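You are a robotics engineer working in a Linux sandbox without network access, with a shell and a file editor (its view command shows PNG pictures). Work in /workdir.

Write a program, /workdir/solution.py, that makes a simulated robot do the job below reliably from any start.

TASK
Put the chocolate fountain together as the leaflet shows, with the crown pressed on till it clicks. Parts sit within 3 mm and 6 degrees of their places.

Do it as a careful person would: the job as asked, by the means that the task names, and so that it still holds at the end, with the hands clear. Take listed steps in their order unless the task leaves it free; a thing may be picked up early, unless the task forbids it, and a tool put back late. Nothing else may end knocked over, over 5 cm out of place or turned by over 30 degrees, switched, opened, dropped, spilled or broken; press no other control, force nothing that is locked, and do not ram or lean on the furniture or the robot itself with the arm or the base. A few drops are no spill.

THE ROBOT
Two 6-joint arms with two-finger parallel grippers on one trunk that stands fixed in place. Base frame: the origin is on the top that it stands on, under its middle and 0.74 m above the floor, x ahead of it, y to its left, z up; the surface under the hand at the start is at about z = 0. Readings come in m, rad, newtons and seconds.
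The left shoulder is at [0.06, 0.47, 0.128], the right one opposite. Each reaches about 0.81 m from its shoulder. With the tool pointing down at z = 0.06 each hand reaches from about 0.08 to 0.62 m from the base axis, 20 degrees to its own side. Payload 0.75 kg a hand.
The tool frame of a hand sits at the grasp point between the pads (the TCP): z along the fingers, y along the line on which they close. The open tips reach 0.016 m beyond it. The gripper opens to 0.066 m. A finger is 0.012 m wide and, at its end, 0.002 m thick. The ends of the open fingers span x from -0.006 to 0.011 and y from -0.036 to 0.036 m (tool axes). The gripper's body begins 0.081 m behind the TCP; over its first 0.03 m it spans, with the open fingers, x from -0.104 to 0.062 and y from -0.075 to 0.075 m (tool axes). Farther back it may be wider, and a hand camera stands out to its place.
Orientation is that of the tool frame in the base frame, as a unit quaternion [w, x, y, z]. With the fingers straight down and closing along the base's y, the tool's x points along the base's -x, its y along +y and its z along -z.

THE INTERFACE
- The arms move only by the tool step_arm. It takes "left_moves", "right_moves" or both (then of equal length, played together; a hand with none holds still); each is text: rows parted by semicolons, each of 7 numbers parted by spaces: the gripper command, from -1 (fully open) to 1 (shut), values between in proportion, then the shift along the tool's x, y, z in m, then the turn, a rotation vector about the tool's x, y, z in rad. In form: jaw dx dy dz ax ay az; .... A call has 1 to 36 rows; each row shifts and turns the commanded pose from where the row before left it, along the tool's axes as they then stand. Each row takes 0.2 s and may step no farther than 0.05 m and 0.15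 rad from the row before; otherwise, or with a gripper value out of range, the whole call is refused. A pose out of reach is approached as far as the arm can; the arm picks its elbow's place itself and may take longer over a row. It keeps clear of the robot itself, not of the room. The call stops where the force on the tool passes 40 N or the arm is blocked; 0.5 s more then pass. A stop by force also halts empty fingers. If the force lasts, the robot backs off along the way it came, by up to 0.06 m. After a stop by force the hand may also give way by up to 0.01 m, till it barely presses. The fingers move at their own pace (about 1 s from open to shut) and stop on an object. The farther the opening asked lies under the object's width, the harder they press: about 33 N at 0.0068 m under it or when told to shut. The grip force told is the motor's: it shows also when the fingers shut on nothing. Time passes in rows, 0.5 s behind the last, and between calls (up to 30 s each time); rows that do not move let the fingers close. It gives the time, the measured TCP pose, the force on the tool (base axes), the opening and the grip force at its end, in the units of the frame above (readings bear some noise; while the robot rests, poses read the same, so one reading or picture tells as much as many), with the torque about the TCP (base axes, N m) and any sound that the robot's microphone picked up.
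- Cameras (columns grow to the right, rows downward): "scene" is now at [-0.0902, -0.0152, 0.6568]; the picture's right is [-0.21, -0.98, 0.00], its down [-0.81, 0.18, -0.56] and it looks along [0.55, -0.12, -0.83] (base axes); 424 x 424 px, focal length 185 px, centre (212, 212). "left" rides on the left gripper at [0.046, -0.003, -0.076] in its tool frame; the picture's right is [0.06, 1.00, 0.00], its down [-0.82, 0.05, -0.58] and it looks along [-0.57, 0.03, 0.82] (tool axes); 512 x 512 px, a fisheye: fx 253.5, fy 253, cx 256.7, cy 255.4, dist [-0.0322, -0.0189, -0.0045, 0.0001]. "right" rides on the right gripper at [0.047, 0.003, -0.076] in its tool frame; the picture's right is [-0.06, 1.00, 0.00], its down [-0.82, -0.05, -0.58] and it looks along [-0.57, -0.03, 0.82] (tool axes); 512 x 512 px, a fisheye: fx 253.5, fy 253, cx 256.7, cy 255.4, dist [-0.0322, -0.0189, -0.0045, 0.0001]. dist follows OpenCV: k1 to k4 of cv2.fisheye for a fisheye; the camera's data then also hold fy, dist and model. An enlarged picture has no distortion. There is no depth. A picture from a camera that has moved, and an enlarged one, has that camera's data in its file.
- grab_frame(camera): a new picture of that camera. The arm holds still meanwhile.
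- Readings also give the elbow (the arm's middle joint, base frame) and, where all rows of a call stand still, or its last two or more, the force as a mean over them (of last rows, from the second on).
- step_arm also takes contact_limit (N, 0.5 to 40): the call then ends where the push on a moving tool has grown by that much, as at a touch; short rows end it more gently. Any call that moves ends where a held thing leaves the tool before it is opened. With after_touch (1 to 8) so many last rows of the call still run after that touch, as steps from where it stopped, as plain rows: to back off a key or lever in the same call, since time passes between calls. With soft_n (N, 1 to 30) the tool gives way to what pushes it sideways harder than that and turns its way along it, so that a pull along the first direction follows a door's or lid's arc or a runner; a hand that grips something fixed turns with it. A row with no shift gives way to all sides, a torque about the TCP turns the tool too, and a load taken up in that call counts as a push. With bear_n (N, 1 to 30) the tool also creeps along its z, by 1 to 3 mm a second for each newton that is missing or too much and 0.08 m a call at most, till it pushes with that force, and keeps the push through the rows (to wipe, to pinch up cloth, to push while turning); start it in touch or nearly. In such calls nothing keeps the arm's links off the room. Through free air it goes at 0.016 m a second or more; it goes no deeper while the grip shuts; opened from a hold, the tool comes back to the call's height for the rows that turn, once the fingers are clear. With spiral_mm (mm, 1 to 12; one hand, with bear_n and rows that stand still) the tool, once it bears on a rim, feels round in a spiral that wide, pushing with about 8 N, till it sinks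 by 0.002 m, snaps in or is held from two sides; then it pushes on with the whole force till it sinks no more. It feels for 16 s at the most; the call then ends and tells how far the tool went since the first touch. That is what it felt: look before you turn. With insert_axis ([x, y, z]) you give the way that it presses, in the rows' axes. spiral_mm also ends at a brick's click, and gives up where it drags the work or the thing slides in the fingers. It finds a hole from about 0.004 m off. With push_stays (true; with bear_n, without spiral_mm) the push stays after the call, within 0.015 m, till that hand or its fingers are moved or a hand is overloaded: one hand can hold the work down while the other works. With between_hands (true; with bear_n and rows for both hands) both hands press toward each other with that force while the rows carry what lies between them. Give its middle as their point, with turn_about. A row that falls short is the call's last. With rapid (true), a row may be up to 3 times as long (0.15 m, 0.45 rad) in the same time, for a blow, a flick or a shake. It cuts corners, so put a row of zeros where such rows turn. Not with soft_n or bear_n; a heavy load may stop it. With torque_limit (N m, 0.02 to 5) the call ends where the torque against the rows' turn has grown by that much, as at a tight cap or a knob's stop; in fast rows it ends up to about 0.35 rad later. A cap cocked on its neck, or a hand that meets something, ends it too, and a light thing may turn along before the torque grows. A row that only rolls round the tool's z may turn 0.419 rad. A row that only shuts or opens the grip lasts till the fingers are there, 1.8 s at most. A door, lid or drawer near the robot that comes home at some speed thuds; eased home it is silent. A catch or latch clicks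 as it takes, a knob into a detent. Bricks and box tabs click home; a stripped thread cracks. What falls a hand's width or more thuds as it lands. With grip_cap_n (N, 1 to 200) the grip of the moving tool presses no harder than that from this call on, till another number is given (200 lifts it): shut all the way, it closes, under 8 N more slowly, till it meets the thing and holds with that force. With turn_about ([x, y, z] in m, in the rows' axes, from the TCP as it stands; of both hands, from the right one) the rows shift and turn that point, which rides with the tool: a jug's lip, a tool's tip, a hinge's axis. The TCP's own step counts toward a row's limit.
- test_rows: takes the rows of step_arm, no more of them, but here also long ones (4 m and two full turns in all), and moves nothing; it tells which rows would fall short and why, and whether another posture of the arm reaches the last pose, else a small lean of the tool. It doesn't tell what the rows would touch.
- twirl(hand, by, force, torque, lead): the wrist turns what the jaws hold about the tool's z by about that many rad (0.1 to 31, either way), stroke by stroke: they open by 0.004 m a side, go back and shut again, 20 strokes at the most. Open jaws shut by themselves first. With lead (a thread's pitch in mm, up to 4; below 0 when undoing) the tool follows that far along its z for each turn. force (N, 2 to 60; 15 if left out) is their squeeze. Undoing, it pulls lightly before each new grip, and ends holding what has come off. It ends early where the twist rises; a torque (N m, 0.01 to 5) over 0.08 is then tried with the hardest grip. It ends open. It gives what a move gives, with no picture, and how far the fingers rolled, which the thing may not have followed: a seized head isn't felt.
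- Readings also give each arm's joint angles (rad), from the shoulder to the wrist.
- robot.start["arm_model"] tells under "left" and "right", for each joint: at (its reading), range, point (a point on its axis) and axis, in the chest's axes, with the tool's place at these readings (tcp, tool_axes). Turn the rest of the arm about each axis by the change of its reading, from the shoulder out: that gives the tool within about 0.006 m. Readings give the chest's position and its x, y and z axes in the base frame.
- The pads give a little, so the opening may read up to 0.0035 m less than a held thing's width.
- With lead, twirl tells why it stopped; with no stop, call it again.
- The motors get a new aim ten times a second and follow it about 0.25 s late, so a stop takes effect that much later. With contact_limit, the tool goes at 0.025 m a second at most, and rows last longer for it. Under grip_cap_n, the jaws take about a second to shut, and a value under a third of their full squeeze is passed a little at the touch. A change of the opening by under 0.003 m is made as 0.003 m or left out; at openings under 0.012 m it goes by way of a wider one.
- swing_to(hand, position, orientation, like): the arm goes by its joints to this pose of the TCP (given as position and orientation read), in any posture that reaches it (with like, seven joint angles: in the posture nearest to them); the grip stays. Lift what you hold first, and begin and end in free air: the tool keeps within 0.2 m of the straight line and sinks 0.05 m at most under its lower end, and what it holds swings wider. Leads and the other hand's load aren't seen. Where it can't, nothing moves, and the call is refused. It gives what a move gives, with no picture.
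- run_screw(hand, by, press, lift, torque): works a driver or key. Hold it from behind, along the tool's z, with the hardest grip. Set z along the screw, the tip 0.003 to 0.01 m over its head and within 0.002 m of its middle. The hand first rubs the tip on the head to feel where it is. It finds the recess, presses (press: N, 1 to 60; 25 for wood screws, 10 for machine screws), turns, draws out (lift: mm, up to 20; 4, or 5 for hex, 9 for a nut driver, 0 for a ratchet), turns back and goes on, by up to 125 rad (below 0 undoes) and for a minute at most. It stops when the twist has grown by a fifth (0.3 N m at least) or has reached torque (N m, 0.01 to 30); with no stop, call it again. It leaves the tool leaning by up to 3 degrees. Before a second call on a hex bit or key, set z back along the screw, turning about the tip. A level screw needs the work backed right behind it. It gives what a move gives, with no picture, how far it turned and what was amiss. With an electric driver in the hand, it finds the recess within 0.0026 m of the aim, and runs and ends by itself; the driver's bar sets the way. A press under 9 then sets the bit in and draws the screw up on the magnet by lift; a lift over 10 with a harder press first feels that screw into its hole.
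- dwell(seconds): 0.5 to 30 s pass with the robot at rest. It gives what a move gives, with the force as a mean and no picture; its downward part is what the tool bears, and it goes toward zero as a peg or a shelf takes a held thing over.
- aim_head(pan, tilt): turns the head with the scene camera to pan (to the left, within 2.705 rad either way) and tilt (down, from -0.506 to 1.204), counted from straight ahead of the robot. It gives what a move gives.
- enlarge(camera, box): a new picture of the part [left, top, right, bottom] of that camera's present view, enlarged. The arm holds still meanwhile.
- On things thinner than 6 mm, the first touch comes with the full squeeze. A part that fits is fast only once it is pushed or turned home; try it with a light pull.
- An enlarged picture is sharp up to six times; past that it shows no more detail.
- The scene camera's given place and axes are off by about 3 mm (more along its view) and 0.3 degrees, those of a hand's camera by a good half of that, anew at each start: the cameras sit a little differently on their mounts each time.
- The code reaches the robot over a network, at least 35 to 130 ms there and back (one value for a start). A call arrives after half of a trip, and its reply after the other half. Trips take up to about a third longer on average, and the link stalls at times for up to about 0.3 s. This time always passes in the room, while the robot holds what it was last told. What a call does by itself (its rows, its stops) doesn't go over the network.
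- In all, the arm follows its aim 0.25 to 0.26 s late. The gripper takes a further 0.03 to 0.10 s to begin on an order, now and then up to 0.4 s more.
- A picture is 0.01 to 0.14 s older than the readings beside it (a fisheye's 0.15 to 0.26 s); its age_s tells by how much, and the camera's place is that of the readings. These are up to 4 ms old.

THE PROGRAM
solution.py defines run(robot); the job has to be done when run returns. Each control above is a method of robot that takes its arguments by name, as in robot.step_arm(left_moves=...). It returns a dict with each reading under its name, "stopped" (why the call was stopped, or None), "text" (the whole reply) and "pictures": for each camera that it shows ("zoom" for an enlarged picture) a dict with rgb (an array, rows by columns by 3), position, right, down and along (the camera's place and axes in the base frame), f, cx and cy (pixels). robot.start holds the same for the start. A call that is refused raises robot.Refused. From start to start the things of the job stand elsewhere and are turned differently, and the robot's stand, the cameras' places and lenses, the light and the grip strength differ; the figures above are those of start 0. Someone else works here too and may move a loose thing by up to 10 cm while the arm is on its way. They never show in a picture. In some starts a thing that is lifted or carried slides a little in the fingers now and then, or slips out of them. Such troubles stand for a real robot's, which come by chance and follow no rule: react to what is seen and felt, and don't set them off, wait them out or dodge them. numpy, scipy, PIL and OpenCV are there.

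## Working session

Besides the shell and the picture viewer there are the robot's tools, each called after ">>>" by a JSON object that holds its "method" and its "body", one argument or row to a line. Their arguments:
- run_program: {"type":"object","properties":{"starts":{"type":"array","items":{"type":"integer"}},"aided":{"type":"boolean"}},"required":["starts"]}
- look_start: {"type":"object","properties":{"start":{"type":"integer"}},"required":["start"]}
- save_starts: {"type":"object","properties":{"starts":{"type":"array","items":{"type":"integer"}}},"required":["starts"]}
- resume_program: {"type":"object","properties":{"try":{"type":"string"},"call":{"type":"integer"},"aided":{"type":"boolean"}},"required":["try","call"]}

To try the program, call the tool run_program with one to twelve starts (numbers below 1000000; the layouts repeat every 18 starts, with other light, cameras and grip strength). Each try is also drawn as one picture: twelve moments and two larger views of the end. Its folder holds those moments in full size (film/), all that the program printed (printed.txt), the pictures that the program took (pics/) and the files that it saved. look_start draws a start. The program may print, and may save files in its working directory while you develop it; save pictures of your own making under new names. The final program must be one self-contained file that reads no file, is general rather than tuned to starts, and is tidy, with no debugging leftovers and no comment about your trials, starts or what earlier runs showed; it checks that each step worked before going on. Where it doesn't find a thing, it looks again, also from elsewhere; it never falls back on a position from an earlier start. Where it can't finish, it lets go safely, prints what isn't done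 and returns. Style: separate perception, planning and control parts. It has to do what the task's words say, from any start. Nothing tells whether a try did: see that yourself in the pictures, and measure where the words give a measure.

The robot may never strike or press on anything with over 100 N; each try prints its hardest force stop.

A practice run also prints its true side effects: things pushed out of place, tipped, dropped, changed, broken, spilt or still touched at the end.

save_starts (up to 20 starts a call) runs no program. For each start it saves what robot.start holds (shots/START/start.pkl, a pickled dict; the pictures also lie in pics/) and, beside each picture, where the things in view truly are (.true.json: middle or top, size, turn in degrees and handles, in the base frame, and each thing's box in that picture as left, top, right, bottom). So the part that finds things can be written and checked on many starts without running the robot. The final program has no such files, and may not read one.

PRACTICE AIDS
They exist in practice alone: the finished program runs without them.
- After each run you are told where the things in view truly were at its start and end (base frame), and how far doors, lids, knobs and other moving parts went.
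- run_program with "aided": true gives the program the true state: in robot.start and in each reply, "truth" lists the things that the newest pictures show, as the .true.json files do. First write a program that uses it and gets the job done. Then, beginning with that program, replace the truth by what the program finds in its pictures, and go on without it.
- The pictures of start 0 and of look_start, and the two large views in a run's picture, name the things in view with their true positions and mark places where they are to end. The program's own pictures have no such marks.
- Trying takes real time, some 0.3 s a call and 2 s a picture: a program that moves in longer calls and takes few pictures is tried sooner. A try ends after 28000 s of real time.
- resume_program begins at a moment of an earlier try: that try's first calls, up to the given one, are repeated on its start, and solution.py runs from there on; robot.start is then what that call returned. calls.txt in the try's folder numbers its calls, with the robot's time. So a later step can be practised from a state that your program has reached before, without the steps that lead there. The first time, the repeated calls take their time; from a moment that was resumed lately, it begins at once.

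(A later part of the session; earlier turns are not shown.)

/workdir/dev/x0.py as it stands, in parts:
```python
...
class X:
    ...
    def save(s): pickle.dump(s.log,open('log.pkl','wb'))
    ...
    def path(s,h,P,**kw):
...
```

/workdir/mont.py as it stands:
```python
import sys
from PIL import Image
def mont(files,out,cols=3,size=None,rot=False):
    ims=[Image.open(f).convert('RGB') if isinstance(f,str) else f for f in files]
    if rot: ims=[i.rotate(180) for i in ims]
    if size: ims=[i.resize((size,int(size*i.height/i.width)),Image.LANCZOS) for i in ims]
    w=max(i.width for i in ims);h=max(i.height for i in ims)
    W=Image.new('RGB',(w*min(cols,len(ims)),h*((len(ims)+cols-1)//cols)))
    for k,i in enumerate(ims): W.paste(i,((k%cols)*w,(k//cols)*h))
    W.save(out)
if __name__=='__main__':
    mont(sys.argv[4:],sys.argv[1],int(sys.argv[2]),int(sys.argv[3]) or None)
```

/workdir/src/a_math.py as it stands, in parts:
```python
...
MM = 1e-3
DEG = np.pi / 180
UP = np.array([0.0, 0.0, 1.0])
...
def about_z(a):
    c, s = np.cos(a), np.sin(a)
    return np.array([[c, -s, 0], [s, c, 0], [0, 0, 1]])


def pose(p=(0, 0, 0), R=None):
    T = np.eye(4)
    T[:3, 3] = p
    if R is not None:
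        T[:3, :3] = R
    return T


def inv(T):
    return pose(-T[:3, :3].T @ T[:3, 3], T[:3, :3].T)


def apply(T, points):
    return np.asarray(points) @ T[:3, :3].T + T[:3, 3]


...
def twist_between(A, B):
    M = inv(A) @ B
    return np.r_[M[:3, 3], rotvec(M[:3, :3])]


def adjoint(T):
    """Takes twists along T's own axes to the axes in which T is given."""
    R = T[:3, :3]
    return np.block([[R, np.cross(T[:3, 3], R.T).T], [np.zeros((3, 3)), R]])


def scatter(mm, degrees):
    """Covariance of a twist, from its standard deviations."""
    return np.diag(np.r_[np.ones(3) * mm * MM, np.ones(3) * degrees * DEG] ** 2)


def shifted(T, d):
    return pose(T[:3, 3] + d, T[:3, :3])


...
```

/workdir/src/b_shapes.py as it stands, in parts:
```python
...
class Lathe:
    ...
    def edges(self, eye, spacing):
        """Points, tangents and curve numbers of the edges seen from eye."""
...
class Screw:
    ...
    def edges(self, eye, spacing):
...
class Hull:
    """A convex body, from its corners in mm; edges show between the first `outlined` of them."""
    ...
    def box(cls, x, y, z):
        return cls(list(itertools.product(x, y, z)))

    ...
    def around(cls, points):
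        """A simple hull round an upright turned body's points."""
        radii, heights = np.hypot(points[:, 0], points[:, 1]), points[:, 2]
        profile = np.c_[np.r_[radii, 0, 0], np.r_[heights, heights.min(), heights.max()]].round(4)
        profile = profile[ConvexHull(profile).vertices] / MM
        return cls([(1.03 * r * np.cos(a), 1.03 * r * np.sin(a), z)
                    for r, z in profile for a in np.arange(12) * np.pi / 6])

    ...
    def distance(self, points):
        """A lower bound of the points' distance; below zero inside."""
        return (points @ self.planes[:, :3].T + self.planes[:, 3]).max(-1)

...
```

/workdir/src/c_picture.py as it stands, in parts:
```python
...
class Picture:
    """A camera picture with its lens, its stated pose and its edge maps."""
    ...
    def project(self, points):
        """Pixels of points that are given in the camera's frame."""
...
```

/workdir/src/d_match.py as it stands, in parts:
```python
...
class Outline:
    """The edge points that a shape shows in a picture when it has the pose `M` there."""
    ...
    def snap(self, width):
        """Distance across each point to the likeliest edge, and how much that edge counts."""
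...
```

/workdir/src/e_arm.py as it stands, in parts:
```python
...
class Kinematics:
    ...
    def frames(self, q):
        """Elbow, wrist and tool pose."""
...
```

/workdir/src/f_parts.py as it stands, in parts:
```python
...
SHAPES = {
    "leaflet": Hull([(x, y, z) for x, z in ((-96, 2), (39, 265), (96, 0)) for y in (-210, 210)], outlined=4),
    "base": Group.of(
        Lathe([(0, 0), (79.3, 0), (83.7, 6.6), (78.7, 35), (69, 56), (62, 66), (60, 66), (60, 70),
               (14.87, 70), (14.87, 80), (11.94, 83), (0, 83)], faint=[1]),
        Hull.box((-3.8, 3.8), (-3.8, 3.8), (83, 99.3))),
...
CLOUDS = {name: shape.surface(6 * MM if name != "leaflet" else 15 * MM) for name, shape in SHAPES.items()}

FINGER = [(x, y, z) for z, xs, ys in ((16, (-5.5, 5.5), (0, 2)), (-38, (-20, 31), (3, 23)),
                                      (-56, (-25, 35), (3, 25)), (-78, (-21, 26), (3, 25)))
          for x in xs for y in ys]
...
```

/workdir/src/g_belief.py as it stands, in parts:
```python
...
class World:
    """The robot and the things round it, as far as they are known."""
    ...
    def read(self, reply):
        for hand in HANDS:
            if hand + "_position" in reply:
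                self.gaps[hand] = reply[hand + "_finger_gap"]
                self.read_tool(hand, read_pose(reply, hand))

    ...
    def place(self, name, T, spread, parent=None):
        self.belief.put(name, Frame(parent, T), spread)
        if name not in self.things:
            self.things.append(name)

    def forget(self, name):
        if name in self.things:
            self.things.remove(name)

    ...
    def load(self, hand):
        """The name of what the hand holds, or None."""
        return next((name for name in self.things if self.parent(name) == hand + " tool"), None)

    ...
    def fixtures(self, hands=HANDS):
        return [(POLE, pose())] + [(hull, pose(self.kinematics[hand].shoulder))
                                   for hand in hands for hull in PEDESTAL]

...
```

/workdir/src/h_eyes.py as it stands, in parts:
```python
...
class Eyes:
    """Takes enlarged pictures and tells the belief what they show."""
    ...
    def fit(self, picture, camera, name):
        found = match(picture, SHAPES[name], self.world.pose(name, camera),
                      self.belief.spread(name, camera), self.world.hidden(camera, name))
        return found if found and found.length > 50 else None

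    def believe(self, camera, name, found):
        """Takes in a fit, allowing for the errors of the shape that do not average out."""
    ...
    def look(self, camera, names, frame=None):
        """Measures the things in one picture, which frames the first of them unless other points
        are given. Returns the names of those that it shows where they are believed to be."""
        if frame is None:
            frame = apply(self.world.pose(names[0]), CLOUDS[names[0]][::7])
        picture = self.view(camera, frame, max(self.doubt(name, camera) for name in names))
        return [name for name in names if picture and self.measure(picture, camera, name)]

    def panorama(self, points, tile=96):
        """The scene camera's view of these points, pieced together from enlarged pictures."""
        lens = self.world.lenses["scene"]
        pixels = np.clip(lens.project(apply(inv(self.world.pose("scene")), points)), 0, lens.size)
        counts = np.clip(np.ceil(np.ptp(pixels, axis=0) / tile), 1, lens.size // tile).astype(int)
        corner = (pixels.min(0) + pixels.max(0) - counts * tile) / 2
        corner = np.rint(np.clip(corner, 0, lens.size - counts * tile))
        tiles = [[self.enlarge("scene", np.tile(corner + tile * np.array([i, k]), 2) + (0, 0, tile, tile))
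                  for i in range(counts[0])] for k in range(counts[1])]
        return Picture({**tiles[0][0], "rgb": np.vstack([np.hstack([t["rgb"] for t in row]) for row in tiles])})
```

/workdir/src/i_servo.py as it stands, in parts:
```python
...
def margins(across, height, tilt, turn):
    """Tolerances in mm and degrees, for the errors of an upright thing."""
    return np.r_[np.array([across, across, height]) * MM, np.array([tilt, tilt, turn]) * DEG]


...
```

>>> {"method": "run_program", "body": {
  "starts": [0,1,2,3,4,5,6,7,8,9,10,11],
  "aided": true
}}

```text
start 0: the program ran to its end; ended at 15 s after 16 calls; force stops 0; side effects: none; picture: runs/011_start0/film.png
truly, at the start (base frame, m): fountain base middle [0.235, -0.082, 0.052], turned -52.0 degrees; basin middle [0.34, 0.171, 0.018], turned 90.0 degrees; auger middle [0.499, -0.214, 0.098], turned -74.0 degrees; tower middle [0.518, -0.354, 0.083], turned 179.0 degrees; large tier middle [0.178, -0.314, 0.018], turned 174.0 degrees; middle tier middle [0.236, -0.524, 0.018], turned 119.0 degrees; small tier middle [0.472, -0.013, 0.018], turned 168.0 degrees; auger guide middle [0.33, 0.347, 0.017], turned -110.0 degrees; crown middle [0.222, 0.36, 0.011], turned -11.0 degrees; drying peg middle [0.499, -0.214, 0.015], turned -74.0 degrees; leaflet middle [0.656, 0.099, 0.133], turned -90.0 degrees
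truly, at the end (base frame, m): fountain base middle [0.235, -0.082, 0.052], turned -52.0 degrees; basin middle [0.34, 0.171, 0.018], turned 90.0 degrees; auger middle [0.499, -0.214, 0.098], turned -74.0 degrees; tower middle [0.518, -0.354, 0.083], turned 179.0 degrees; large tier middle [0.178, -0.314, 0.018], turned 174.0 degrees; middle tier middle [0.236, -0.524, 0.018], turned 119.0 degrees; small tier middle [0.472, -0.013, 0.018], turned 168.0 degrees; auger guide middle [0.33, 0.347, 0.017], turned -110.0 degrees; crown middle [0.222, 0.36, 0.011], turned -11.0 degrees
left [ 20.05 -43.31 111.01  -0.    87.29   0.  ] [ 4.84 -1.1   0.59 -3.45 -0.46  3.84]
right [-20.05 -43.31 111.01   0.    87.29  -0.  ] [-2.51 -0.91 -0.21  1.85 -0.1  -1.63]
[1696 1272] [816. 816.] [847.5 768. ]

start 1: the program ran to its end; ended at 15 s after 12 calls; force stops 0; side effects: none; picture: runs/011_start1/film.png
truly, at the start (base frame, m): fountain base middle [0.252, -0.061, 0.052], turned -180.0 degrees; basin middle [0.31, 0.143, 0.018], turned -92.0 degrees; auger middle [0.431, -0.254, 0.098], turned -61.0 degrees; tower middle [0.497, -0.437, 0.083], turned 45.0 degrees; large tier middle [0.24, -0.273, 0.018], turned -20.0 degrees; middle tier middle [0.227, -0.485, 0.018], turned 167.0 degrees; small tier middle [0.509, -0.093, 0.018], turned -115.0 degrees; auger guide middle [0.459, 0.218, 0.017], turned -176.0 degrees; crown middle [0.253, 0.317, 0.011], turned -39.0 degrees; drying peg middle [0.431, -0.254, 0.015], turned -61.0 degrees; leaflet middle [0.621, 0.235, 0.133], turned -81.0 degrees
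truly, at the end (base frame, m): fountain base middle [0.252, -0.061, 0.052], turned -180.0 degrees; basin middle [0.31, 0.143, 0.018], turned -92.0 degrees; auger middle [0.431, -0.254, 0.098], turned -61.0 degrees; tower middle [0.497, -0.437, 0.083], turned 45.0 degrees; large tier middle [0.24, -0.273, 0.018], turned -20.0 degrees; middle tier middle [0.227, -0.485, 0.018], turned 167.0 degrees; small tier middle [0.509, -0.093, 0.018], turned -115.0 degrees; auger guide middle [0.459, 0.218, 0.017], turned -176.0 degrees; crown middle [0.253, 0.317, 0.011], turned -39.0 degrees
left [ 20.05 -43.3  110.99  -0.    87.31   0.  ] [ 3.72 -0.59 -0.04 -2.95 -0.42  2.78]
right [-20.05 -43.3  110.99   0.    87.31  -0.  ] [-2.28 -0.96  0.22  1.96 -0.06 -1.18]
[1696  848] [763.1 763.1] [851.9 547.2]

start 2: the program ran to its end; ended at 15 s after 12 calls; force stops 0; side effects: none; picture: runs/011_start2/film.png
truly, at the start (base frame, m): fountain base middle [0.207, -0.016, 0.052], turned 97.0 degrees; basin middle [0.196, 0.264, 0.018], turned -160.0 degrees; auger middle [0.468, -0.128, 0.098], turned -94.0 degrees; tower middle [0.34, -0.296, 0.083], turned -124.0 degrees; large tier middle [0.198, -0.218, 0.018], turned -94.0 degrees; middle tier middle [0.426, -0.451, 0.018], turned 51.0 degrees; small tier middle [0.381, -0.004, 0.018], turned -99.0 degrees; auger guide middle [0.263, 0.466, 0.017], turned 106.0 degrees; crown middle [0.393, 0.225, 0.011], turned 119.0 degrees; leaflet middle [0.579, 0.235, 0.133], turned -91.0 degrees; drying peg middle [0.468, -0.128, 0.015], turned -94.0 degrees
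truly, at the end (base frame, m): fountain base middle [0.207, -0.016, 0.052], turned 97.0 degrees; basin middle [0.196, 0.264, 0.018], turned -160.0 degrees; auger middle [0.468, -0.128, 0.098], turned -94.0 degrees; tower middle [0.34, -0.296, 0.083], turned -124.0 degrees; large tier middle [0.198, -0.218, 0.018], turned -94.0 degrees; middle tier middle [0.426, -0.451, 0.018], turned 51.0 degrees; small tier middle [0.381, -0.004, 0.018], turned -99.0 degrees; auger guide middle [0.263, 0.466, 0.017], turned 106.0 degrees; crown middle [0.393, 0.225, 0.011], turned 119.0 degrees
left [ 20.05 -43.31 111.01  -0.    87.29   0.  ] [ 3.48 -0.93  0.15 -2.52 -0.22  2.74]
right [-20.05 -43.31 111.01   0.    87.29  -0.  ] [-3.33 -0.98  0.06  2.3   0.11 -2.14]
[1696  848] [770.6 770.6] [847.5 551.6]

start 3: the program ran to its end; ended at 11 s after 12 calls; force stops 0; side effects: none; picture: runs/011_start3/film.png
truly, at the start (base frame, m): fountain base middle [0.223, 0.04, 0.052], turned -95.0 degrees; basin middle [0.147, 0.286, 0.018], turned 107.0 degrees; auger middle [0.403, -0.094, 0.098], turned -91.0 degrees; tower middle [0.423, -0.231, 0.083], turned -144.0 degrees; large tier middle [0.147, -0.186, 0.018], turned -128.0 degrees; middle tier middle [0.313, -0.391, 0.018], turned 150.0 degrees; small tier middle [0.367, 0.23, 0.018], turned 18.0 degrees; auger guide middle [0.43, 0.435, 0.017], turned 166.0 degrees; crown middle [0.333, 0.37, 0.011], turned -159.0 degrees; leaflet middle [0.57, 0.32, 0.133], turned -90.0 degrees; drying peg middle [0.403, -0.094, 0.015], turned -91.0 degrees
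truly, at the end (base frame, m): fountain base middle [0.223, 0.04, 0.052], turned -95.0 degrees; basin middle [0.147, 0.286, 0.018], turned 107.0 degrees; auger middle [0.403, -0.094, 0.098], turned -91.0 degrees; tower middle [0.423, -0.231, 0.083], turned -144.0 degrees; large tier middle [0.147, -0.186, 0.018], turned -128.0 degrees; middle tier middle [0.313, -0.391, 0.018], turned 150.0 degrees; small tier middle [0.367, 0.23, 0.018], turned 18.0 degrees; auger guide middle [0.43, 0.435, 0.017], turned 166.0 degrees; crown middle [0.333, 0.37, 0.011], turned -159.0 degrees
left [ 20.05 -43.3  110.99  -0.    87.31   0.  ] [ 1.37 -0.96 -0.11 -1.22 -0.55  0.74]
right [-20.05 -43.3  110.99   0.    87.31  -0.  ] [-1.18 -1.32 -0.05  0.84 -0.46 -0.7 ]
[1696  848] [798.1 798.1] [847.5 556. ]

start 4: the program ran to its end; ended at 13 s after 16 calls; force stops 0; side effects: none; picture: runs/011_start4/film.png
truly, at the start (base frame, m): fountain base middle [0.31, 0.091, 0.052], turned -91.0 degrees; basin middle [0.296, 0.319, 0.018], turned 175.0 degrees; auger middle [0.55, -0.009, 0.098], turned -111.0 degrees; tower middle [0.372, -0.064, 0.083], turned 170.0 degrees; large tier middle [0.183, -0.142, 0.018], turned -161.0 degrees; middle tier middle [0.214, -0.358, 0.018], turned -127.0 degrees; small tier middle [0.473, 0.273, 0.018], turned 156.0 degrees; auger guide middle [0.308, 0.517, 0.017], turned -91.0 degrees; crown middle [0.456, 0.541, 0.011], turned -165.0 degrees; leaflet middle [0.668, 0.363, 0.133], turned -89.0 degrees; drying peg middle [0.55, -0.009, 0.015], turned -111.0 degrees
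truly, at the end (base frame, m): fountain base middle [0.31, 0.091, 0.052], turned -91.0 degrees; basin middle [0.296, 0.319, 0.018], turned 175.0 degrees; auger middle [0.55, -0.009, 0.098], turned -111.0 degrees; tower middle [0.372, -0.064, 0.083], turned 170.0 degrees; large tier middle [0.183, -0.142, 0.018], turned -161.0 degrees; middle tier middle [0.214, -0.358, 0.018], turned -127.0 degrees; small tier middle [0.473, 0.273, 0.018], turned 156.0 degrees; auger guide middle [0.308, 0.517, 0.017], turned -91.0 degrees; crown middle [0.456, 0.541, 0.011], turned -165.0 degrees
left [ 20.05 -43.31 111.04  -0.    87.28   0.  ] [ 2.31 -0.72 -0.37 -1.76 -0.14  1.45]
right [-20.05 -43.31 111.04   0.    87.28  -0.  ] [-0.75 -1.29 -0.24  0.72 -0.52 -0.41]
[1696 1272] [891.6 891.6] [851.9 781.3]

start 5: the program ran to its end; ended at 16 s after 16 calls; force stops 0; side effects: none; picture: runs/011_start5/film.png
truly, at the start (base frame, m): fountain base middle [0.26, -0.096, 0.052], turned 96.0 degrees; basin middle [0.285, 0.112, 0.018], turned -92.0 degrees; auger middle [0.542, -0.24, 0.098], turned -88.0 degrees; tower middle [0.445, -0.115, 0.083], turned 70.0 degrees; large tier middle [0.21, -0.324, 0.018], turned 168.0 degrees; middle tier middle [0.483, -0.388, 0.018], turned 18.0 degrees; small tier middle [0.454, 0.015, 0.018], turned 12.0 degrees; auger guide middle [0.37, 0.284, 0.017], turned -43.0 degrees; crown middle [0.481, 0.188, 0.011], turned 116.0 degrees; drying peg middle [0.542, -0.24, 0.015], turned -88.0 degrees; leaflet middle [0.67, 0.17, 0.133], turned -90.0 degrees
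truly, at the end (base frame, m): fountain base middle [0.26, -0.096, 0.052], turned 96.0 degrees; basin middle [0.285, 0.112, 0.018], turned -92.0 degrees; auger middle [0.542, -0.24, 0.098], turned -88.0 degrees; tower middle [0.445, -0.115, 0.083], turned 70.0 degrees; large tier middle [0.21, -0.324, 0.018], turned 168.0 degrees; middle tier middle [0.483, -0.388, 0.018], turned 18.0 degrees; small tier middle [0.454, 0.015, 0.018], turned 12.0 degrees; auger guide middle [0.37, 0.284, 0.017], turned -43.0 degrees; crown middle [0.481, 0.188, 0.011], turned 116.0 degrees
left [ 20.05 -43.32 111.06  -0.    87.26   0.  ] [ 4.26 -0.62  0.27 -3.07 -0.32  3.1 ]
right [-20.05 -43.32 111.06   0.    87.26  -0.  ] [-1.65 -0.86 -0.17  1.22 -0.26 -1.27]
[1696 1272] [943.8 943.8] [847.5 790.1]

start 6: the program ran to its end; ended at 18 s after 16 calls; force stops 0; side effects: none; picture: runs/011_start6/film.png
truly, at the start (base frame, m): fountain base middle [0.209, -0.041, 0.052], turned -90.0 degrees; basin middle [0.125, 0.227, 0.018], turned -127.0 degrees; auger middle [0.438, -0.201, 0.098], turned -77.0 degrees; tower middle [0.447, -0.313, 0.083], turned 138.0 degrees; large tier middle [0.269, -0.237, 0.018], turned -90.0 degrees; middle tier middle [0.305, -0.432, 0.018], turned -57.0 degrees; small tier middle [0.393, -0.022, 0.018], turned -159.0 degrees; auger guide middle [0.355, 0.437, 0.017], turned -164.0 degrees; crown middle [0.314, 0.228, 0.011], turned -174.0 degrees; drying peg middle [0.438, -0.201, 0.015], turned -77.0 degrees; leaflet middle [0.612, 0.247, 0.133], turned -89.0 degrees
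truly, at the end (base frame, m): fountain base middle [0.209, -0.041, 0.052], turned -90.0 degrees; basin middle [0.125, 0.227, 0.018], turned -127.0 degrees; auger middle [0.438, -0.201, 0.098], turned -77.0 degrees; tower middle [0.447, -0.313, 0.083], turned 138.0 degrees; large tier middle [0.269, -0.237, 0.018], turned -90.0 degrees; middle tier middle [0.305, -0.432, 0.018], turned -57.0 degrees; small tier middle [0.393, -0.022, 0.018], turned -159.0 degrees; auger guide middle [0.355, 0.437, 0.017], turned -164.0 degrees; crown middle [0.314, 0.228, 0.011], turned -174.0 degrees
left [ 20.05 -43.31 111.04  -0.    87.28   0.  ] [ 3.99 -0.69  0.18 -3.05 -0.39  3.05]
right [-20.05 -43.31 111.04   0.    87.28  -0.  ] [-3.11 -1.18 -0.09  2.22 -0.14 -1.92]
[1696 1272] [895.6 895.6] [847.5 785.7]

start 7: the program ran to its end; ended at 15 s after 16 calls; force stops 0; side effects: none; picture: runs/011_start7/film.png
truly, at the start (base frame, m): fountain base middle [0.296, -0.085, 0.052], turned 87.0 degrees; basin middle [0.23, 0.149, 0.018], turned -72.0 degrees; auger middle [0.433, -0.264, 0.098], turned -84.0 degrees; tower middle [0.316, -0.574, 0.083], turned 20.0 degrees; large tier middle [0.216, -0.347, 0.018], turned -116.0 degrees; middle tier middle [0.595, -0.369, 0.018], turned -96.0 degrees; small tier middle [0.487, -0.072, 0.018], turned 108.0 degrees; auger guide middle [0.299, 0.347, 0.017], turned 106.0 degrees; crown middle [0.395, 0.362, 0.011], turned 66.0 degrees; drying peg middle [0.433, -0.264, 0.015], turned -84.0 degrees
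truly, at the end (base frame, m): fountain base middle [0.296, -0.085, 0.052], turned 87.0 degrees; basin middle [0.23, 0.149, 0.018], turned -72.0 degrees; auger middle [0.433, -0.264, 0.098], turned -84.0 degrees; tower middle [0.316, -0.574, 0.083], turned 20.0 degrees; large tier middle [0.216, -0.347, 0.018], turned -116.0 degrees; middle tier middle [0.595, -0.369, 0.018], turned -96.0 degrees; small tier middle [0.487, -0.072, 0.018], turned 108.0 degrees; auger guide middle [0.299, 0.347, 0.017], turned 106.0 degrees; crown middle [0.395, 0.362, 0.011], turned 66.0 degrees
left [ 20.05 -43.31 111.04  -0.    87.28   0.  ] [ 4.34 -0.69  0.07 -3.12 -0.05  3.26]
right [-20.05 -43.31 111.04   0.    87.28  -0.  ] [-2.18 -0.98 -0.08  1.6  -0.54 -1.58]
[1696 1272] [968.6 968.6] [847.5 798.9]

start 8: the program ran to its end; ended at 14 s after 16 calls; force stops 0; side effects: none; picture: runs/011_start8/film.png
truly, at the start (base frame, m): fountain base middle [0.215, -0.056, 0.052], turned -95.0 degrees; basin middle [0.172, 0.152, 0.018], turned 175.0 degrees; auger middle [0.301, -0.215, 0.098], turned -82.0 degrees; tower middle [0.382, -0.091, 0.083], turned -7.0 degrees; large tier middle [0.078, -0.243, 0.018], turned 81.0 degrees; middle tier middle [0.548, -0.309, 0.018], turned 155.0 degrees; small tier middle [0.371, 0.01, 0.018], turned 0.0 degrees; auger guide middle [0.323, 0.219, 0.017], turned 44.0 degrees; crown middle [0.187, 0.321, 0.011], turned -122.0 degrees; drying peg middle [0.301, -0.215, 0.015], turned -82.0 degrees; leaflet middle [0.52, 0.288, 0.133], turned -96.0 degrees
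truly, at the end (base frame, m): fountain base middle [0.215, -0.056, 0.052], turned -95.0 degrees; basin middle [0.172, 0.152, 0.018], turned 175.0 degrees; auger middle [0.301, -0.215, 0.098], turned -82.0 degrees; tower middle [0.382, -0.091, 0.083], turned -7.0 degrees; large tier middle [0.078, -0.243, 0.018], turned 81.0 degrees; middle tier middle [0.548, -0.309, 0.018], turned 155.0 degrees; small tier middle [0.371, 0.01, 0.018], turned 0.0 degrees; auger guide middle [0.323, 0.219, 0.017], turned 44.0 degrees; crown middle [0.187, 0.321, 0.011], turned -122.0 degrees; leaflet middle [0.52, 0.288, 0.133], turned -96.0 degrees
left [ 20.05 -43.31 111.01  -0.    87.29   0.  ] [ 3.76 -0.72  0.28 -3.17 -0.31  2.93]
right [-20.05 -43.31 111.01   0.    87.29  -0.  ] [-1.97 -0.97 -0.13  1.82 -0.23 -1.45]
[1696 1272] [852. 852.] [851.9 776.8]

start 9: the program ran to its end; ended at 16 s after 12 calls; force stops 0; side effects: none; picture: runs/011_start9/film.png
truly, at the start (base frame, m): fountain base middle [0.259, -0.037, 0.052], turned -85.0 degrees; basin middle [0.223, 0.221, 0.018], turned -98.0 degrees; auger middle [0.374, -0.214, 0.098], turned -121.0 degrees; tower middle [0.329, -0.327, 0.083], turned -180.0 degrees; large tier middle [0.12, -0.261, 0.018], turned 114.0 degrees; middle tier middle [0.385, -0.452, 0.018], turned 88.0 degrees; small tier middle [0.412, -0.004, 0.018], turned 88.0 degrees; auger guide middle [0.321, 0.416, 0.017], turned 142.0 degrees; crown middle [0.395, 0.323, 0.011], turned -62.0 degrees; drying peg middle [0.374, -0.214, 0.015], turned -121.0 degrees; leaflet middle [0.605, 0.201, 0.133], turned -88.0 degrees
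truly, at the end (base frame, m): fountain base middle [0.259, -0.037, 0.052], turned -85.0 degrees; basin middle [0.223, 0.221, 0.018], turned -98.0 degrees; auger middle [0.374, -0.214, 0.098], turned -121.0 degrees; tower middle [0.329, -0.327, 0.083], turned -180.0 degrees; large tier middle [0.12, -0.261, 0.018], turned 114.0 degrees; middle tier middle [0.385, -0.452, 0.018], turned 88.0 degrees; small tier middle [0.412, -0.004, 0.018], turned 88.0 degrees; auger guide middle [0.321, 0.416, 0.017], turned 142.0 degrees; crown middle [0.395, 0.323, 0.011], turned -62.0 degrees
left [ 20.05 -43.3  110.99  -0.    87.31   0.  ] [ 4.29 -0.84  0.3  -2.94 -0.05  3.13]
right [-20.05 -43.3  110.99   0.    87.31  -0.  ] [-3.47 -0.93  0.26  2.7  -0.66 -2.69]
[1696  848] [736.8 736.8] [847.5 547.2]

start 10: the program ran to its end; ended at 16 s after 12 calls; force stops 0; side effects: none; picture: runs/011_start10/film.png
truly, at the start (base frame, m): fountain base middle [0.296, -0.088, 0.052], turned -86.0 degrees; basin middle [0.284, 0.129, 0.018], turned -1.0 degrees; auger middle [0.49, -0.233, 0.098], turned -68.0 degrees; tower middle [0.575, -0.364, 0.083], turned -97.0 degrees; large tier middle [0.274, -0.303, 0.018], turned -122.0 degrees; middle tier middle [0.449, -0.555, 0.018], turned -113.0 degrees; small tier middle [0.498, -0.04, 0.018], turned 9.0 degrees; auger guide middle [0.51, 0.241, 0.017], turned 56.0 degrees; crown middle [0.317, 0.35, 0.011], turned 23.0 degrees; drying peg middle [0.49, -0.233, 0.015], turned -68.0 degrees; leaflet middle [0.67, 0.17, 0.133], turned -90.0 degrees
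truly, at the end (base frame, m): fountain base middle [0.296, -0.088, 0.052], turned -86.0 degrees; basin middle [0.284, 0.129, 0.018], turned -1.0 degrees; auger middle [0.49, -0.233, 0.098], turned -68.0 degrees; tower middle [0.575, -0.364, 0.083], turned -97.0 degrees; large tier middle [0.274, -0.303, 0.018], turned -122.0 degrees; middle tier middle [0.449, -0.555, 0.018], turned -113.0 degrees; small tier middle [0.498, -0.04, 0.018], turned 9.0 degrees; auger guide middle [0.51, 0.241, 0.017], turned 56.0 degrees; crown middle [0.317, 0.35, 0.011], turned 23.0 degrees
left [ 20.05 -43.31 111.04  -0.    87.28   0.  ] [ 4.27 -0.97  0.04 -2.9  -0.03  3.09]
right [-20.05 -43.31 111.04   0.    87.28  -0.  ] [-2.67 -1.05  0.04  2.24 -0.38 -1.96]
[1696  848] [748.7 748.7] [851.9 547.2]

start 11: the program ran to its end; ended at 16 s after 12 calls; force stops 0; side effects: none; picture: runs/011_start11/film.png
truly, at the start (base frame, m): fountain base middle [0.299, -0.087, 0.052], turned 119.0 degrees; basin middle [0.291, 0.149, 0.018], turned -97.0 degrees; auger middle [0.484, -0.209, 0.098], turned -75.0 degrees; tower middle [0.509, -0.034, 0.083], turned -17.0 degrees; large tier middle [0.273, -0.307, 0.018], turned -78.0 degrees; middle tier middle [0.477, -0.489, 0.018], turned -123.0 degrees; small tier middle [0.491, 0.131, 0.018], turned 88.0 degrees; auger guide middle [0.288, 0.321, 0.017], turned -8.0 degrees; crown middle [0.366, 0.322, 0.011], turned 142.0 degrees; drying peg middle [0.484, -0.209, 0.015], turned -75.0 degrees; leaflet middle [0.663, 0.204, 0.133], turned -88.0 degrees
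truly, at the end (base frame, m): fountain base middle [0.299, -0.087, 0.052], turned 119.0 degrees; basin middle [0.291, 0.149, 0.018], turned -97.0 degrees; auger middle [0.484, -0.209, 0.098], turned -75.0 degrees; tower middle [0.509, -0.034, 0.083], turned -17.0 degrees; large tier middle [0.273, -0.307, 0.018], turned -78.0 degrees; middle tier middle [0.477, -0.489, 0.018], turned -123.0 degrees; small tier middle [0.491, 0.131, 0.018], turned 88.0 degrees; auger guide middle [0.288, 0.321, 0.017], turned -8.0 degrees; crown middle [0.366, 0.322, 0.011], turned 142.0 degrees
left [ 20.05 -43.31 111.04  -0.    87.28   0.  ] [ 3.42 -1.02  0.42 -2.48 -0.05  2.46]
right [-20.05 -43.31 111.04   0.    87.28  -0.  ] [-2.1  -0.59 -0.16  1.79 -0.21 -1.49]
[1696  848] [760.9 760.9] [851.9 547.2]
```

```bash
cd /workdir && python - <<'E'
import pickle,sys
from PIL import Image
from mont import mont
ims=[]
for i in (0,4,7,8,10,11):
    d=pickle.load(open(f'runs/011_start{i}/pano.pkl','rb'));ims.append(Image.fromarray(d['rgb']))
mont(ims,'pics/a.png',2,1000)
E
```

```text
(no output)
```

View /workdir/pics/a.png

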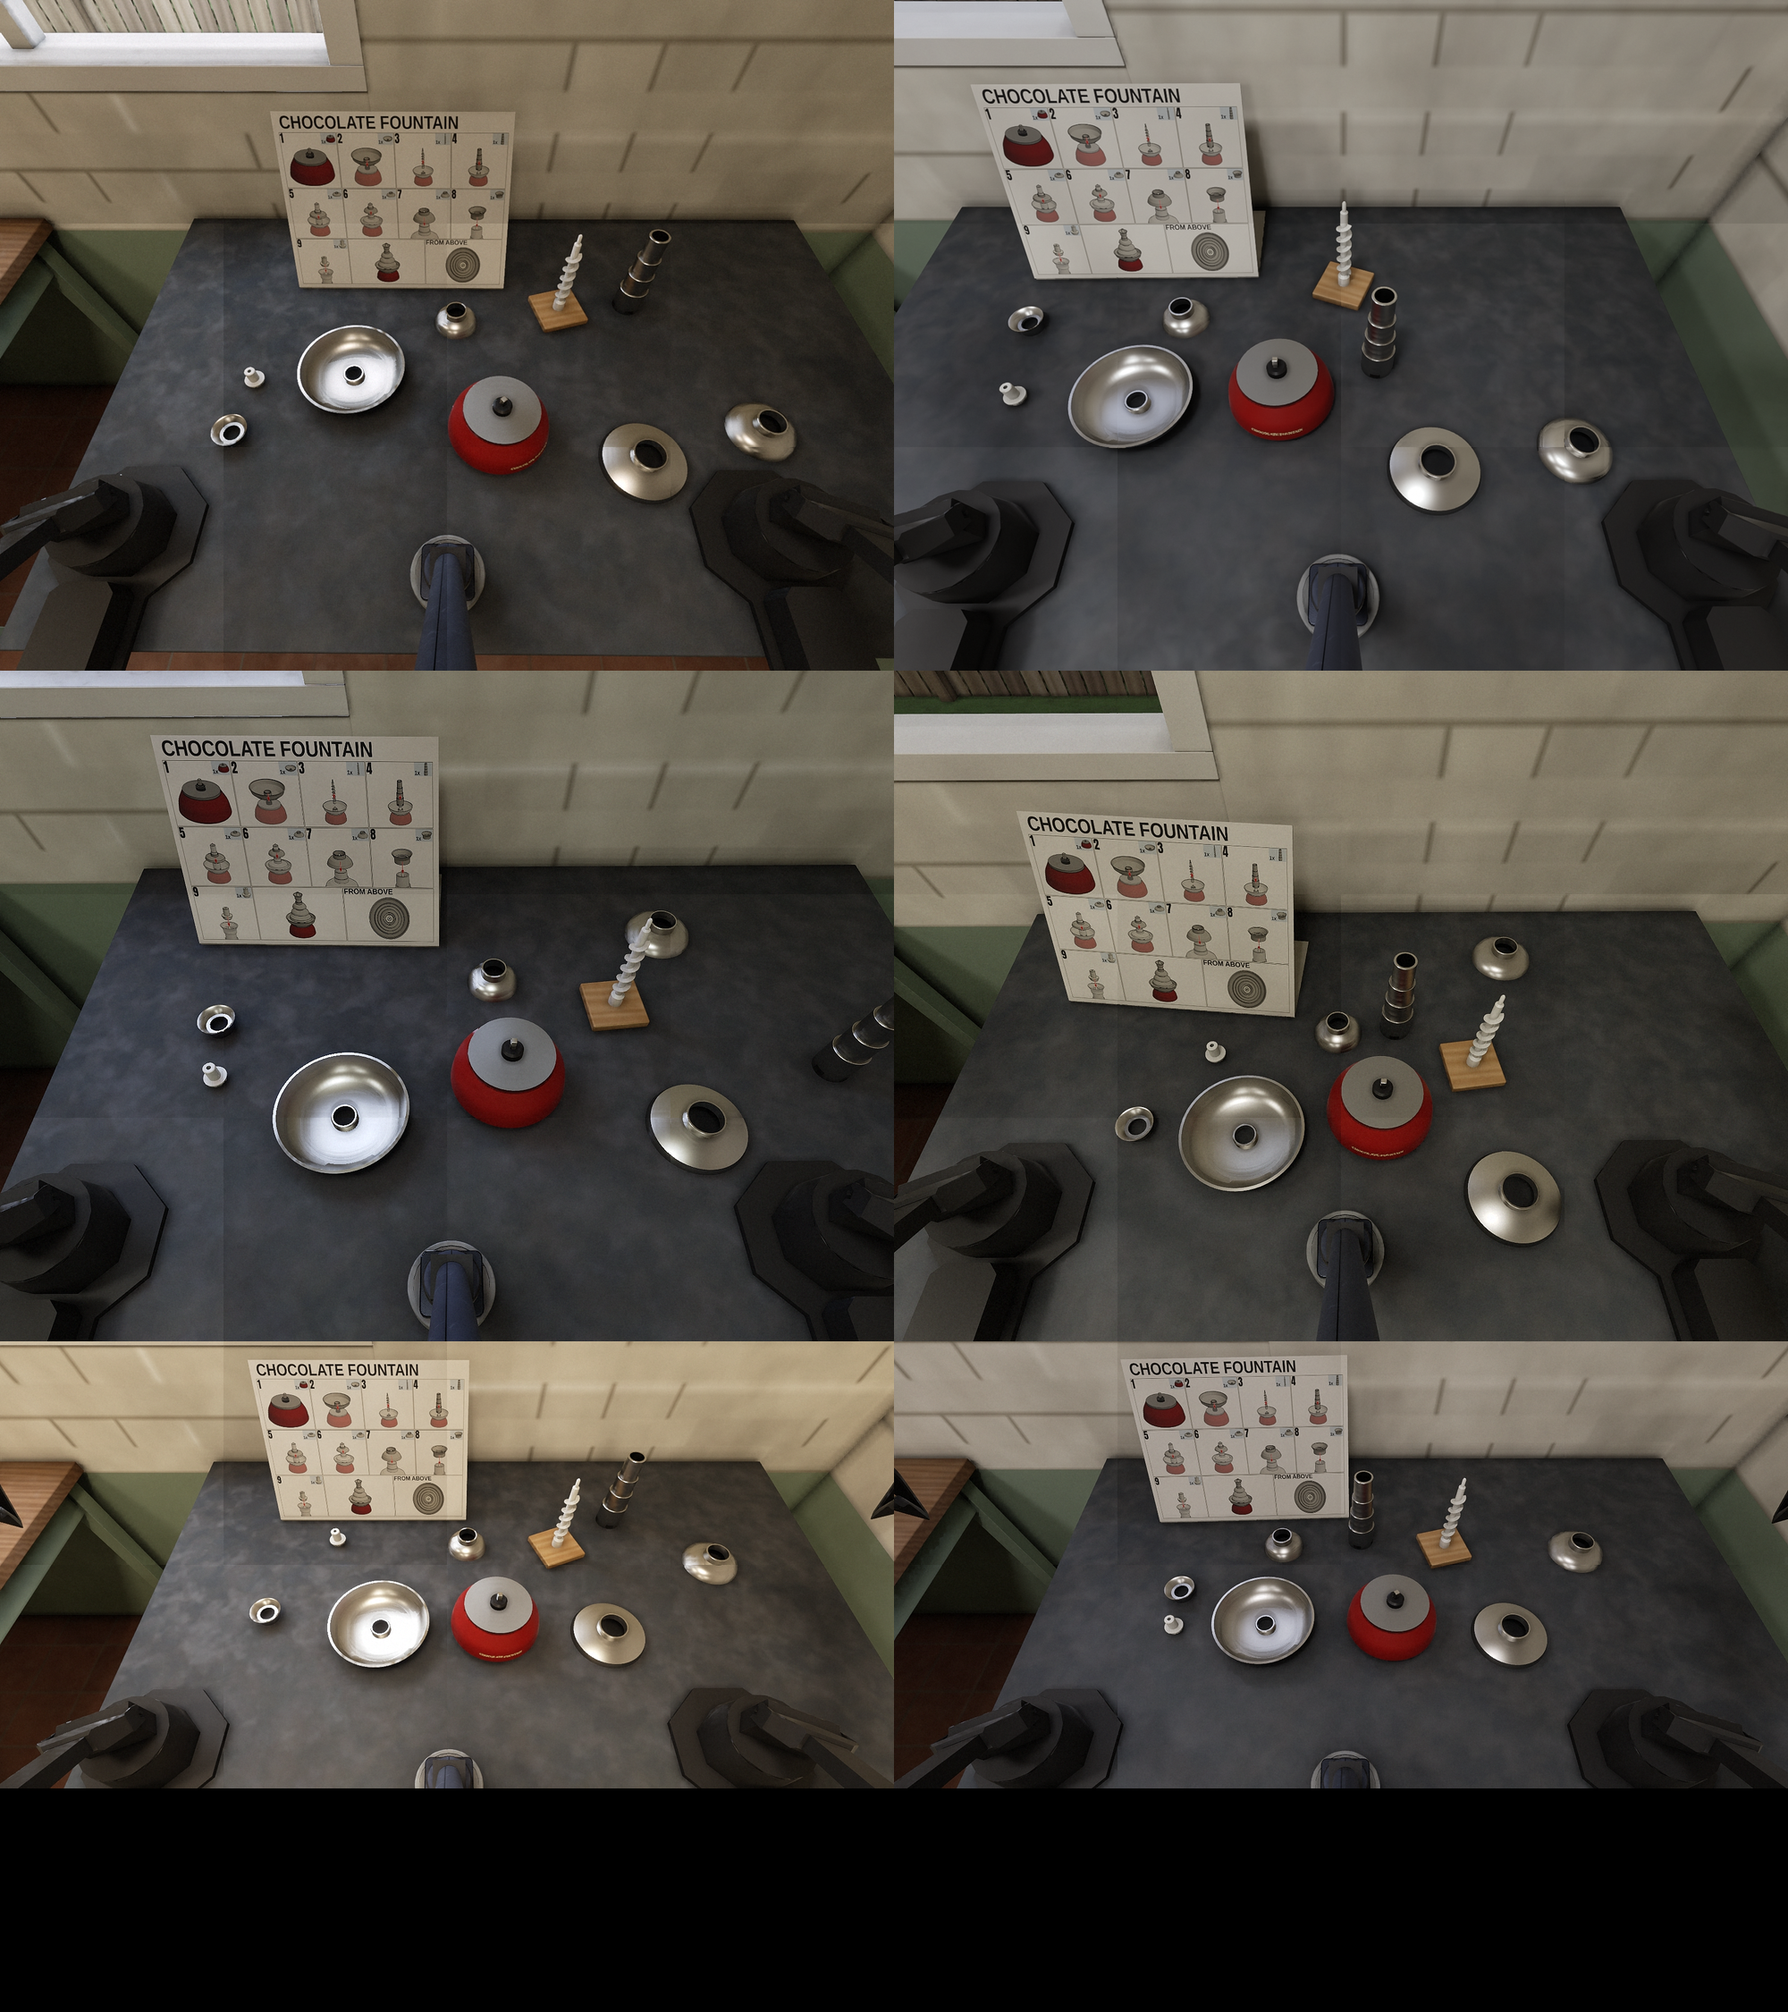

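```bash
cd /workdir && sed -i 's/def panorama(self, points, tile=96)/def panorama(self, points, tile=106)/' src/h_eyes.py && cat >> src/h_eyes.py <<'E'
def standing(turns=(0,), height=0.0):
    return [pose((0, 0, height), about_z(a * DEG)) for a in turns]


class Finder:
    """Searches the table for things, by sweeping their outlines over a wide picture."""

    TABLE = np.array([[-0.12, -0.7], [0.74, 0.7]])
    CELL = 0.1
    RESTS = {"leaflet": standing(range(-24, 25, 3)), "block": standing(range(0, 90, 9))}

    def __init__(self, eyes):
        self.eyes, self.world = eyes, eyes.world

    def overview(self):
        (x0, y0), (x1, y1) = self.TABLE
        return self.eyes.panorama(np.array([(x, y, z) for x, z in ((x0 + 0.1, 0), (x1, 0), (x1, 0.25))
                                            for y in (y0, y1)]))

    def vacant(self, name, T):
        """Whether a thing could rest at T without passing through another."""
        points = apply(T, CLOUDS[name][::5])
        others = [(ENVELOPES[other], self.world.pose(other)) for other in self.world.things if other != name]
        return all(np.mean(hull.distance(apply(inv(B), points)) < -3 * MM) < 0.05
                   for hull, B in others + self.world.fixtures())

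    def sweep(self, picture, camera, name, rests, region, keep=6):
        """The poses on the table at which the thing's outline meets most edges."""
        C, hidden, found = inv(self.world.pose(camera)), self.world.hidden(camera, name), []
        cells = itertools.product(*(np.arange(a + self.CELL / 2, b + self.CELL / 2, self.CELL)
                                    for a, b in region.T))
        for (x, y), rest in itertools.product(cells, rests):
            T = shifted(rest, (x, y, 0))
            outline = Outline(picture, SHAPES[name], C @ T, gap=4, most=90, border=-60)
            if len(outline) < 12:
                continue
            reach = 2.0 if name != "leaflet" else 4.0
            steps = np.linspace(-0.5, 0.5, int(self.CELL * outline.scale / (1.3 * reach)) + 2) * self.CELL
            shifts = np.array(list(itertools.product(steps, steps, [0])))
            seen = apply(C @ T, outline.points) + (shifts @ C[:3, :3].T)[:, None]
            scores = picture.score(picture.project(seen), outline.normals, reach).mean(1)
            found.append((scores.max(), shifted(T, shifts[scores.argmax()])))
        chosen = []
        for _, T in sorted(found, key=lambda item: -item[0]):
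            fresh = all(np.abs(twist_between(B, T) / margins(15, 15, 12, 12)).max() > 1 for B in chosen)
            if fresh and self.vacant(name, T) and hidden(apply(C @ T, CLOUDS[name][::11])).mean() < 0.7:
                chosen.append(T)
                if len(chosen) == keep:
                    break
        return chosen

    def suppose(self, name, T, mm=4.0):
        """Believes the thing to rest at T, give or take a slide and a turn on the table."""
        axes = pose(R=T[:3, :3].T)
        upright_and_round = isinstance(SHAPES[name], Lathe) and abs(T[2, 2]) > 0.99
        slide = scatter(np.array([mm, mm, 0.3]), np.array([0.15, 0.15, 0.01 if upright_and_round else 5]))
        self.world.place(name, T, adjoint(axes) @ slide @ adjoint(axes).T)

    def best(self, picture, camera, name, candidates, mm=4.0):
        """The candidates, fitted to the picture and ranked by how well it bears them out."""
        ranked = []
        for T in candidates:
            self.suppose(name, T, mm)
            found = self.eyes.fit(picture, camera, name)
            if found:
                ranked.append((found.support * found.outline.share ** 0.3, T, found))
        self.world.forget(name)
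        return sorted(ranked, key=lambda item: -item[0])

    def find(self, picture, camera, name, rests=None, region=None):
        """Puts the thing into the world if the picture shows it and a closer one confirms that."""
        candidates = self.sweep(picture, camera, name, rests or self.RESTS.get(name, standing()),
                                self.TABLE if region is None else region)
        for score, T, found in self.best(picture, camera, name, candidates)[:2]:
            if score < self.eyes.LEAST_SUPPORT:
                break
            self.suppose(name, T)
            self.eyes.believe(camera, name, found)
            if self.eyes.look(camera, [name]):
                return True
        self.world.forget(name)
        return False


E
python - <<'E'
s=open('/workdir/src/f_parts.py').read()
s=s.replace('''
FINGER = [''','''ENVELOPES = {name: shape if isinstance(shape, Hull) else Hull.around(CLOUDS[name])
             for name, shape in SHAPES.items()}

FINGER = [''',1)
open('/workdir/src/f_parts.py','w').write(s)
E
cat > dev/lib.py <<'E'
import sys,os,glob,json,pickle,time
sys.path.insert(0,'/workdir')
from PIL import Image
from mont import mont
for _f in sorted(glob.glob('/workdir/src/[a-z]_*.py')): exec(compile(open(_f).read(),_f,'exec'),globals())
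np.set_printoptions(precision=2,suppress=True,linewidth=200)
TN={'base':'fountain base','guide':'auger guide','block':'drying peg'}
def truths(layout):
    T={}
    for f in glob.glob(f'/workdir/shots/{layout%18}/pics/*.true.json'):
        for t in json.load(open(f))['things']: T[t['name']]=t
    return T
def true_pose(t):
    R=about_z((t['yaw']+(90 if t['name']=='leaflet' else 0))*DEG)
    return pose(np.array(t['centre'])*(1,1,0)+UP*t['foot_top_z'][0],R)
def draw(P,outlines,size=512,gamma=0.7):
    k=size/P.size[0];im=cv2.resize((255*(P.rgb/255.)**gamma).astype(np.uint8),None,fx=k,fy=k,interpolation=cv2.INTER_CUBIC)
    for o in outlines:
        if o is None or not len(o): continue
        off,w=o.snap(o.grain)
        for u,ww in zip(o.pixels,w): cv2.circle(im,tuple(np.rint(((u+0.5)*k-0.5)*8).astype(int)),7,(0,255,0) if ww>0.2 else (255,0,0),-1,cv2.LINE_AA,3)
    return Image.fromarray(im)
def as_data(rgb,stated,focal,centre):
    return dict(rgb=rgb,position=stated[:3,3],right=stated[:3,0],down=stated[:3,1],along=stated[:3,2],f=focal[0],cx=centre[0]+.5,cy=centre[1]+.5)
E
cat > dev/t7.py <<'E'
from lib import *
class FakeLink:
    def __init__(s,world,pano): s.world,s.pano=world,pano
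    def call(s,name,camera,box):
        L=s.world.lenses['scene'];P=s.pano;k=424/(box[2]-box[0]);f=L.focal[0]*k;c=(L.centre+.5-box[:2])*k-.5
        r=P.focal[0]/f;A=np.array([[r,0,P.centre[0]-r*c[0]],[0,r,P.centre[1]-r*c[1]]])
        return dict(pictures=dict(zoom=as_data(cv2.warpAffine(P.rgb,A,(424,424),flags=cv2.INTER_CUBIC|cv2.WARP_INVERSE_MAP),P.stated,[f],c)))
def setup(i):
    log=pickle.load(open(f'runs/011_start{i}/log.pkl','rb'));st=pickle.load(open(f'shots/{i}/start.pkl','rb'))
    w=World(st)
    for e in log[1:]:
        w.read(e['reply'])
        if e['call']=='grab_frame': w.lenses['scene']=Picture({**e['cams']['scene'],'rgb':np.zeros((424,424,3),np.uint8)});w.belief.frames['head'].T=w.lenses['scene'].stated
    d=pickle.load(open(f'runs/011_start{i}/pano.pkl','rb'));P=Picture(as_data(d['rgb'],d['stated'],d['focal'],d['centre']))
    return w,P,Eyes(FakeLink(w,P))
if __name__=='__main__':
  for i in map(int,sys.argv[1:]):
    w,P,eyes=setup(i);F=Finder(eyes);TT=truths(i);outs=[];t0=time.time();line=''
    for n in ['base','basin','leaflet','large tier','middle tier','small tier','block','tower','crown','guide']:
        t=time.time();c=F.sweep(P,'scene',n,F.RESTS.get(n,standing()),F.TABLE);t1=time.time();b=F.best(P,'scene',n,c)
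        F.suppose(n,b[0][1]);eyes.believe('scene',n,b[0][2]);outs.append(b[0][2].outline)
        tt=TT.get(TN.get(n,n))
        e=(w.pose(n)[:2,3]-tt['centre'][:2])*1e3 if tt else None
        other=[x[0] for x in b if np.linalg.norm(x[1][:3,3]-b[0][1][:3,3])>0.02]
        line+=f"\n  {n:12s} rank {[k for k,T in enumerate(c) if T is b[0][1]]} score {b[0][0]:.2f} next {max(other,default=0):.2f} err {e} t {t1-t:.1f} {time.time()-t1:.1f}"
    print(i,round(time.time()-t0),line)
    draw(P,outs,1696).save(f'pics/s{i}.png')
E
python dev/t7.py 0 4
```

```text
0 190 
  base         rank [0] score 0.31 next 0.18 err [ -86.27 -204.51] t 3.4 18.9
  basin        rank [0] score 0.59 next 0.11 err [-3.04 -4.06] t 1.9 16.5
  leaflet      rank [3] score 0.30 next 0.28 err [ 76.14 501.8 ] t 11.5 19.0
  large tier   rank [2] score 0.20 next 0.17 err [  53.03 -215.65] t 2.0 14.4
  middle tier  rank [0] score 0.26 next 0.22 err [438.73  66.8 ] t 1.8 13.9
  small tier   rank [0] score 0.22 next 0.21 err [-262.46  356.45] t 1.8 15.3
  block        rank [5] score 0.29 next 0.29 err [-578.49  181.34] t 14.4 11.0
  tower        rank [0] score 0.65 next 0.28 err [-8.14 -5.84] t 2.0 10.0
  crown        rank [0] score 0.23 next 0.13 err [105.18 -15.6 ] t 1.4 13.1
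  guide        rank [2] score 0.16 next 0.15 err [-433.12   23.62] t 1.5 16.1
4 183 
  base         rank [1] score 0.29 next 0.26 err [-57.36 200.67] t 3.0 14.5
  basin        rank [0] score 0.21 next 0.20 err [481.65 108.48] t 1.7 14.7
  leaflet      rank [0] score 0.56 next 0.55 err [18.47  8.76] t 9.7 17.9
  large tier   rank [0] score 0.65 next 0.22 err [2.71 8.67] t 1.8 14.4
  middle tier  rank [0] score 0.65 next 0.28 err [5.15 7.42] t 1.8 13.0
  small tier   rank [0] score 0.67 next 0.21 err [ 2.19 10.89] t 1.9 15.1
  block        rank [1] score 0.29 next 0.27 err [ 180.84 -524.35] t 15.5 13.4
  tower        rank [0] score 0.23 next 0.20 err [-17.78 287.81] t 2.0 13.8
  crown        rank [0] score 0.62 next 0.20 err [ 0.4  11.67] t 1.6 12.9
  guide        rank [0] score 0.74 next 0.22 err [-0.23  9.71] t 1.7 13.0
```

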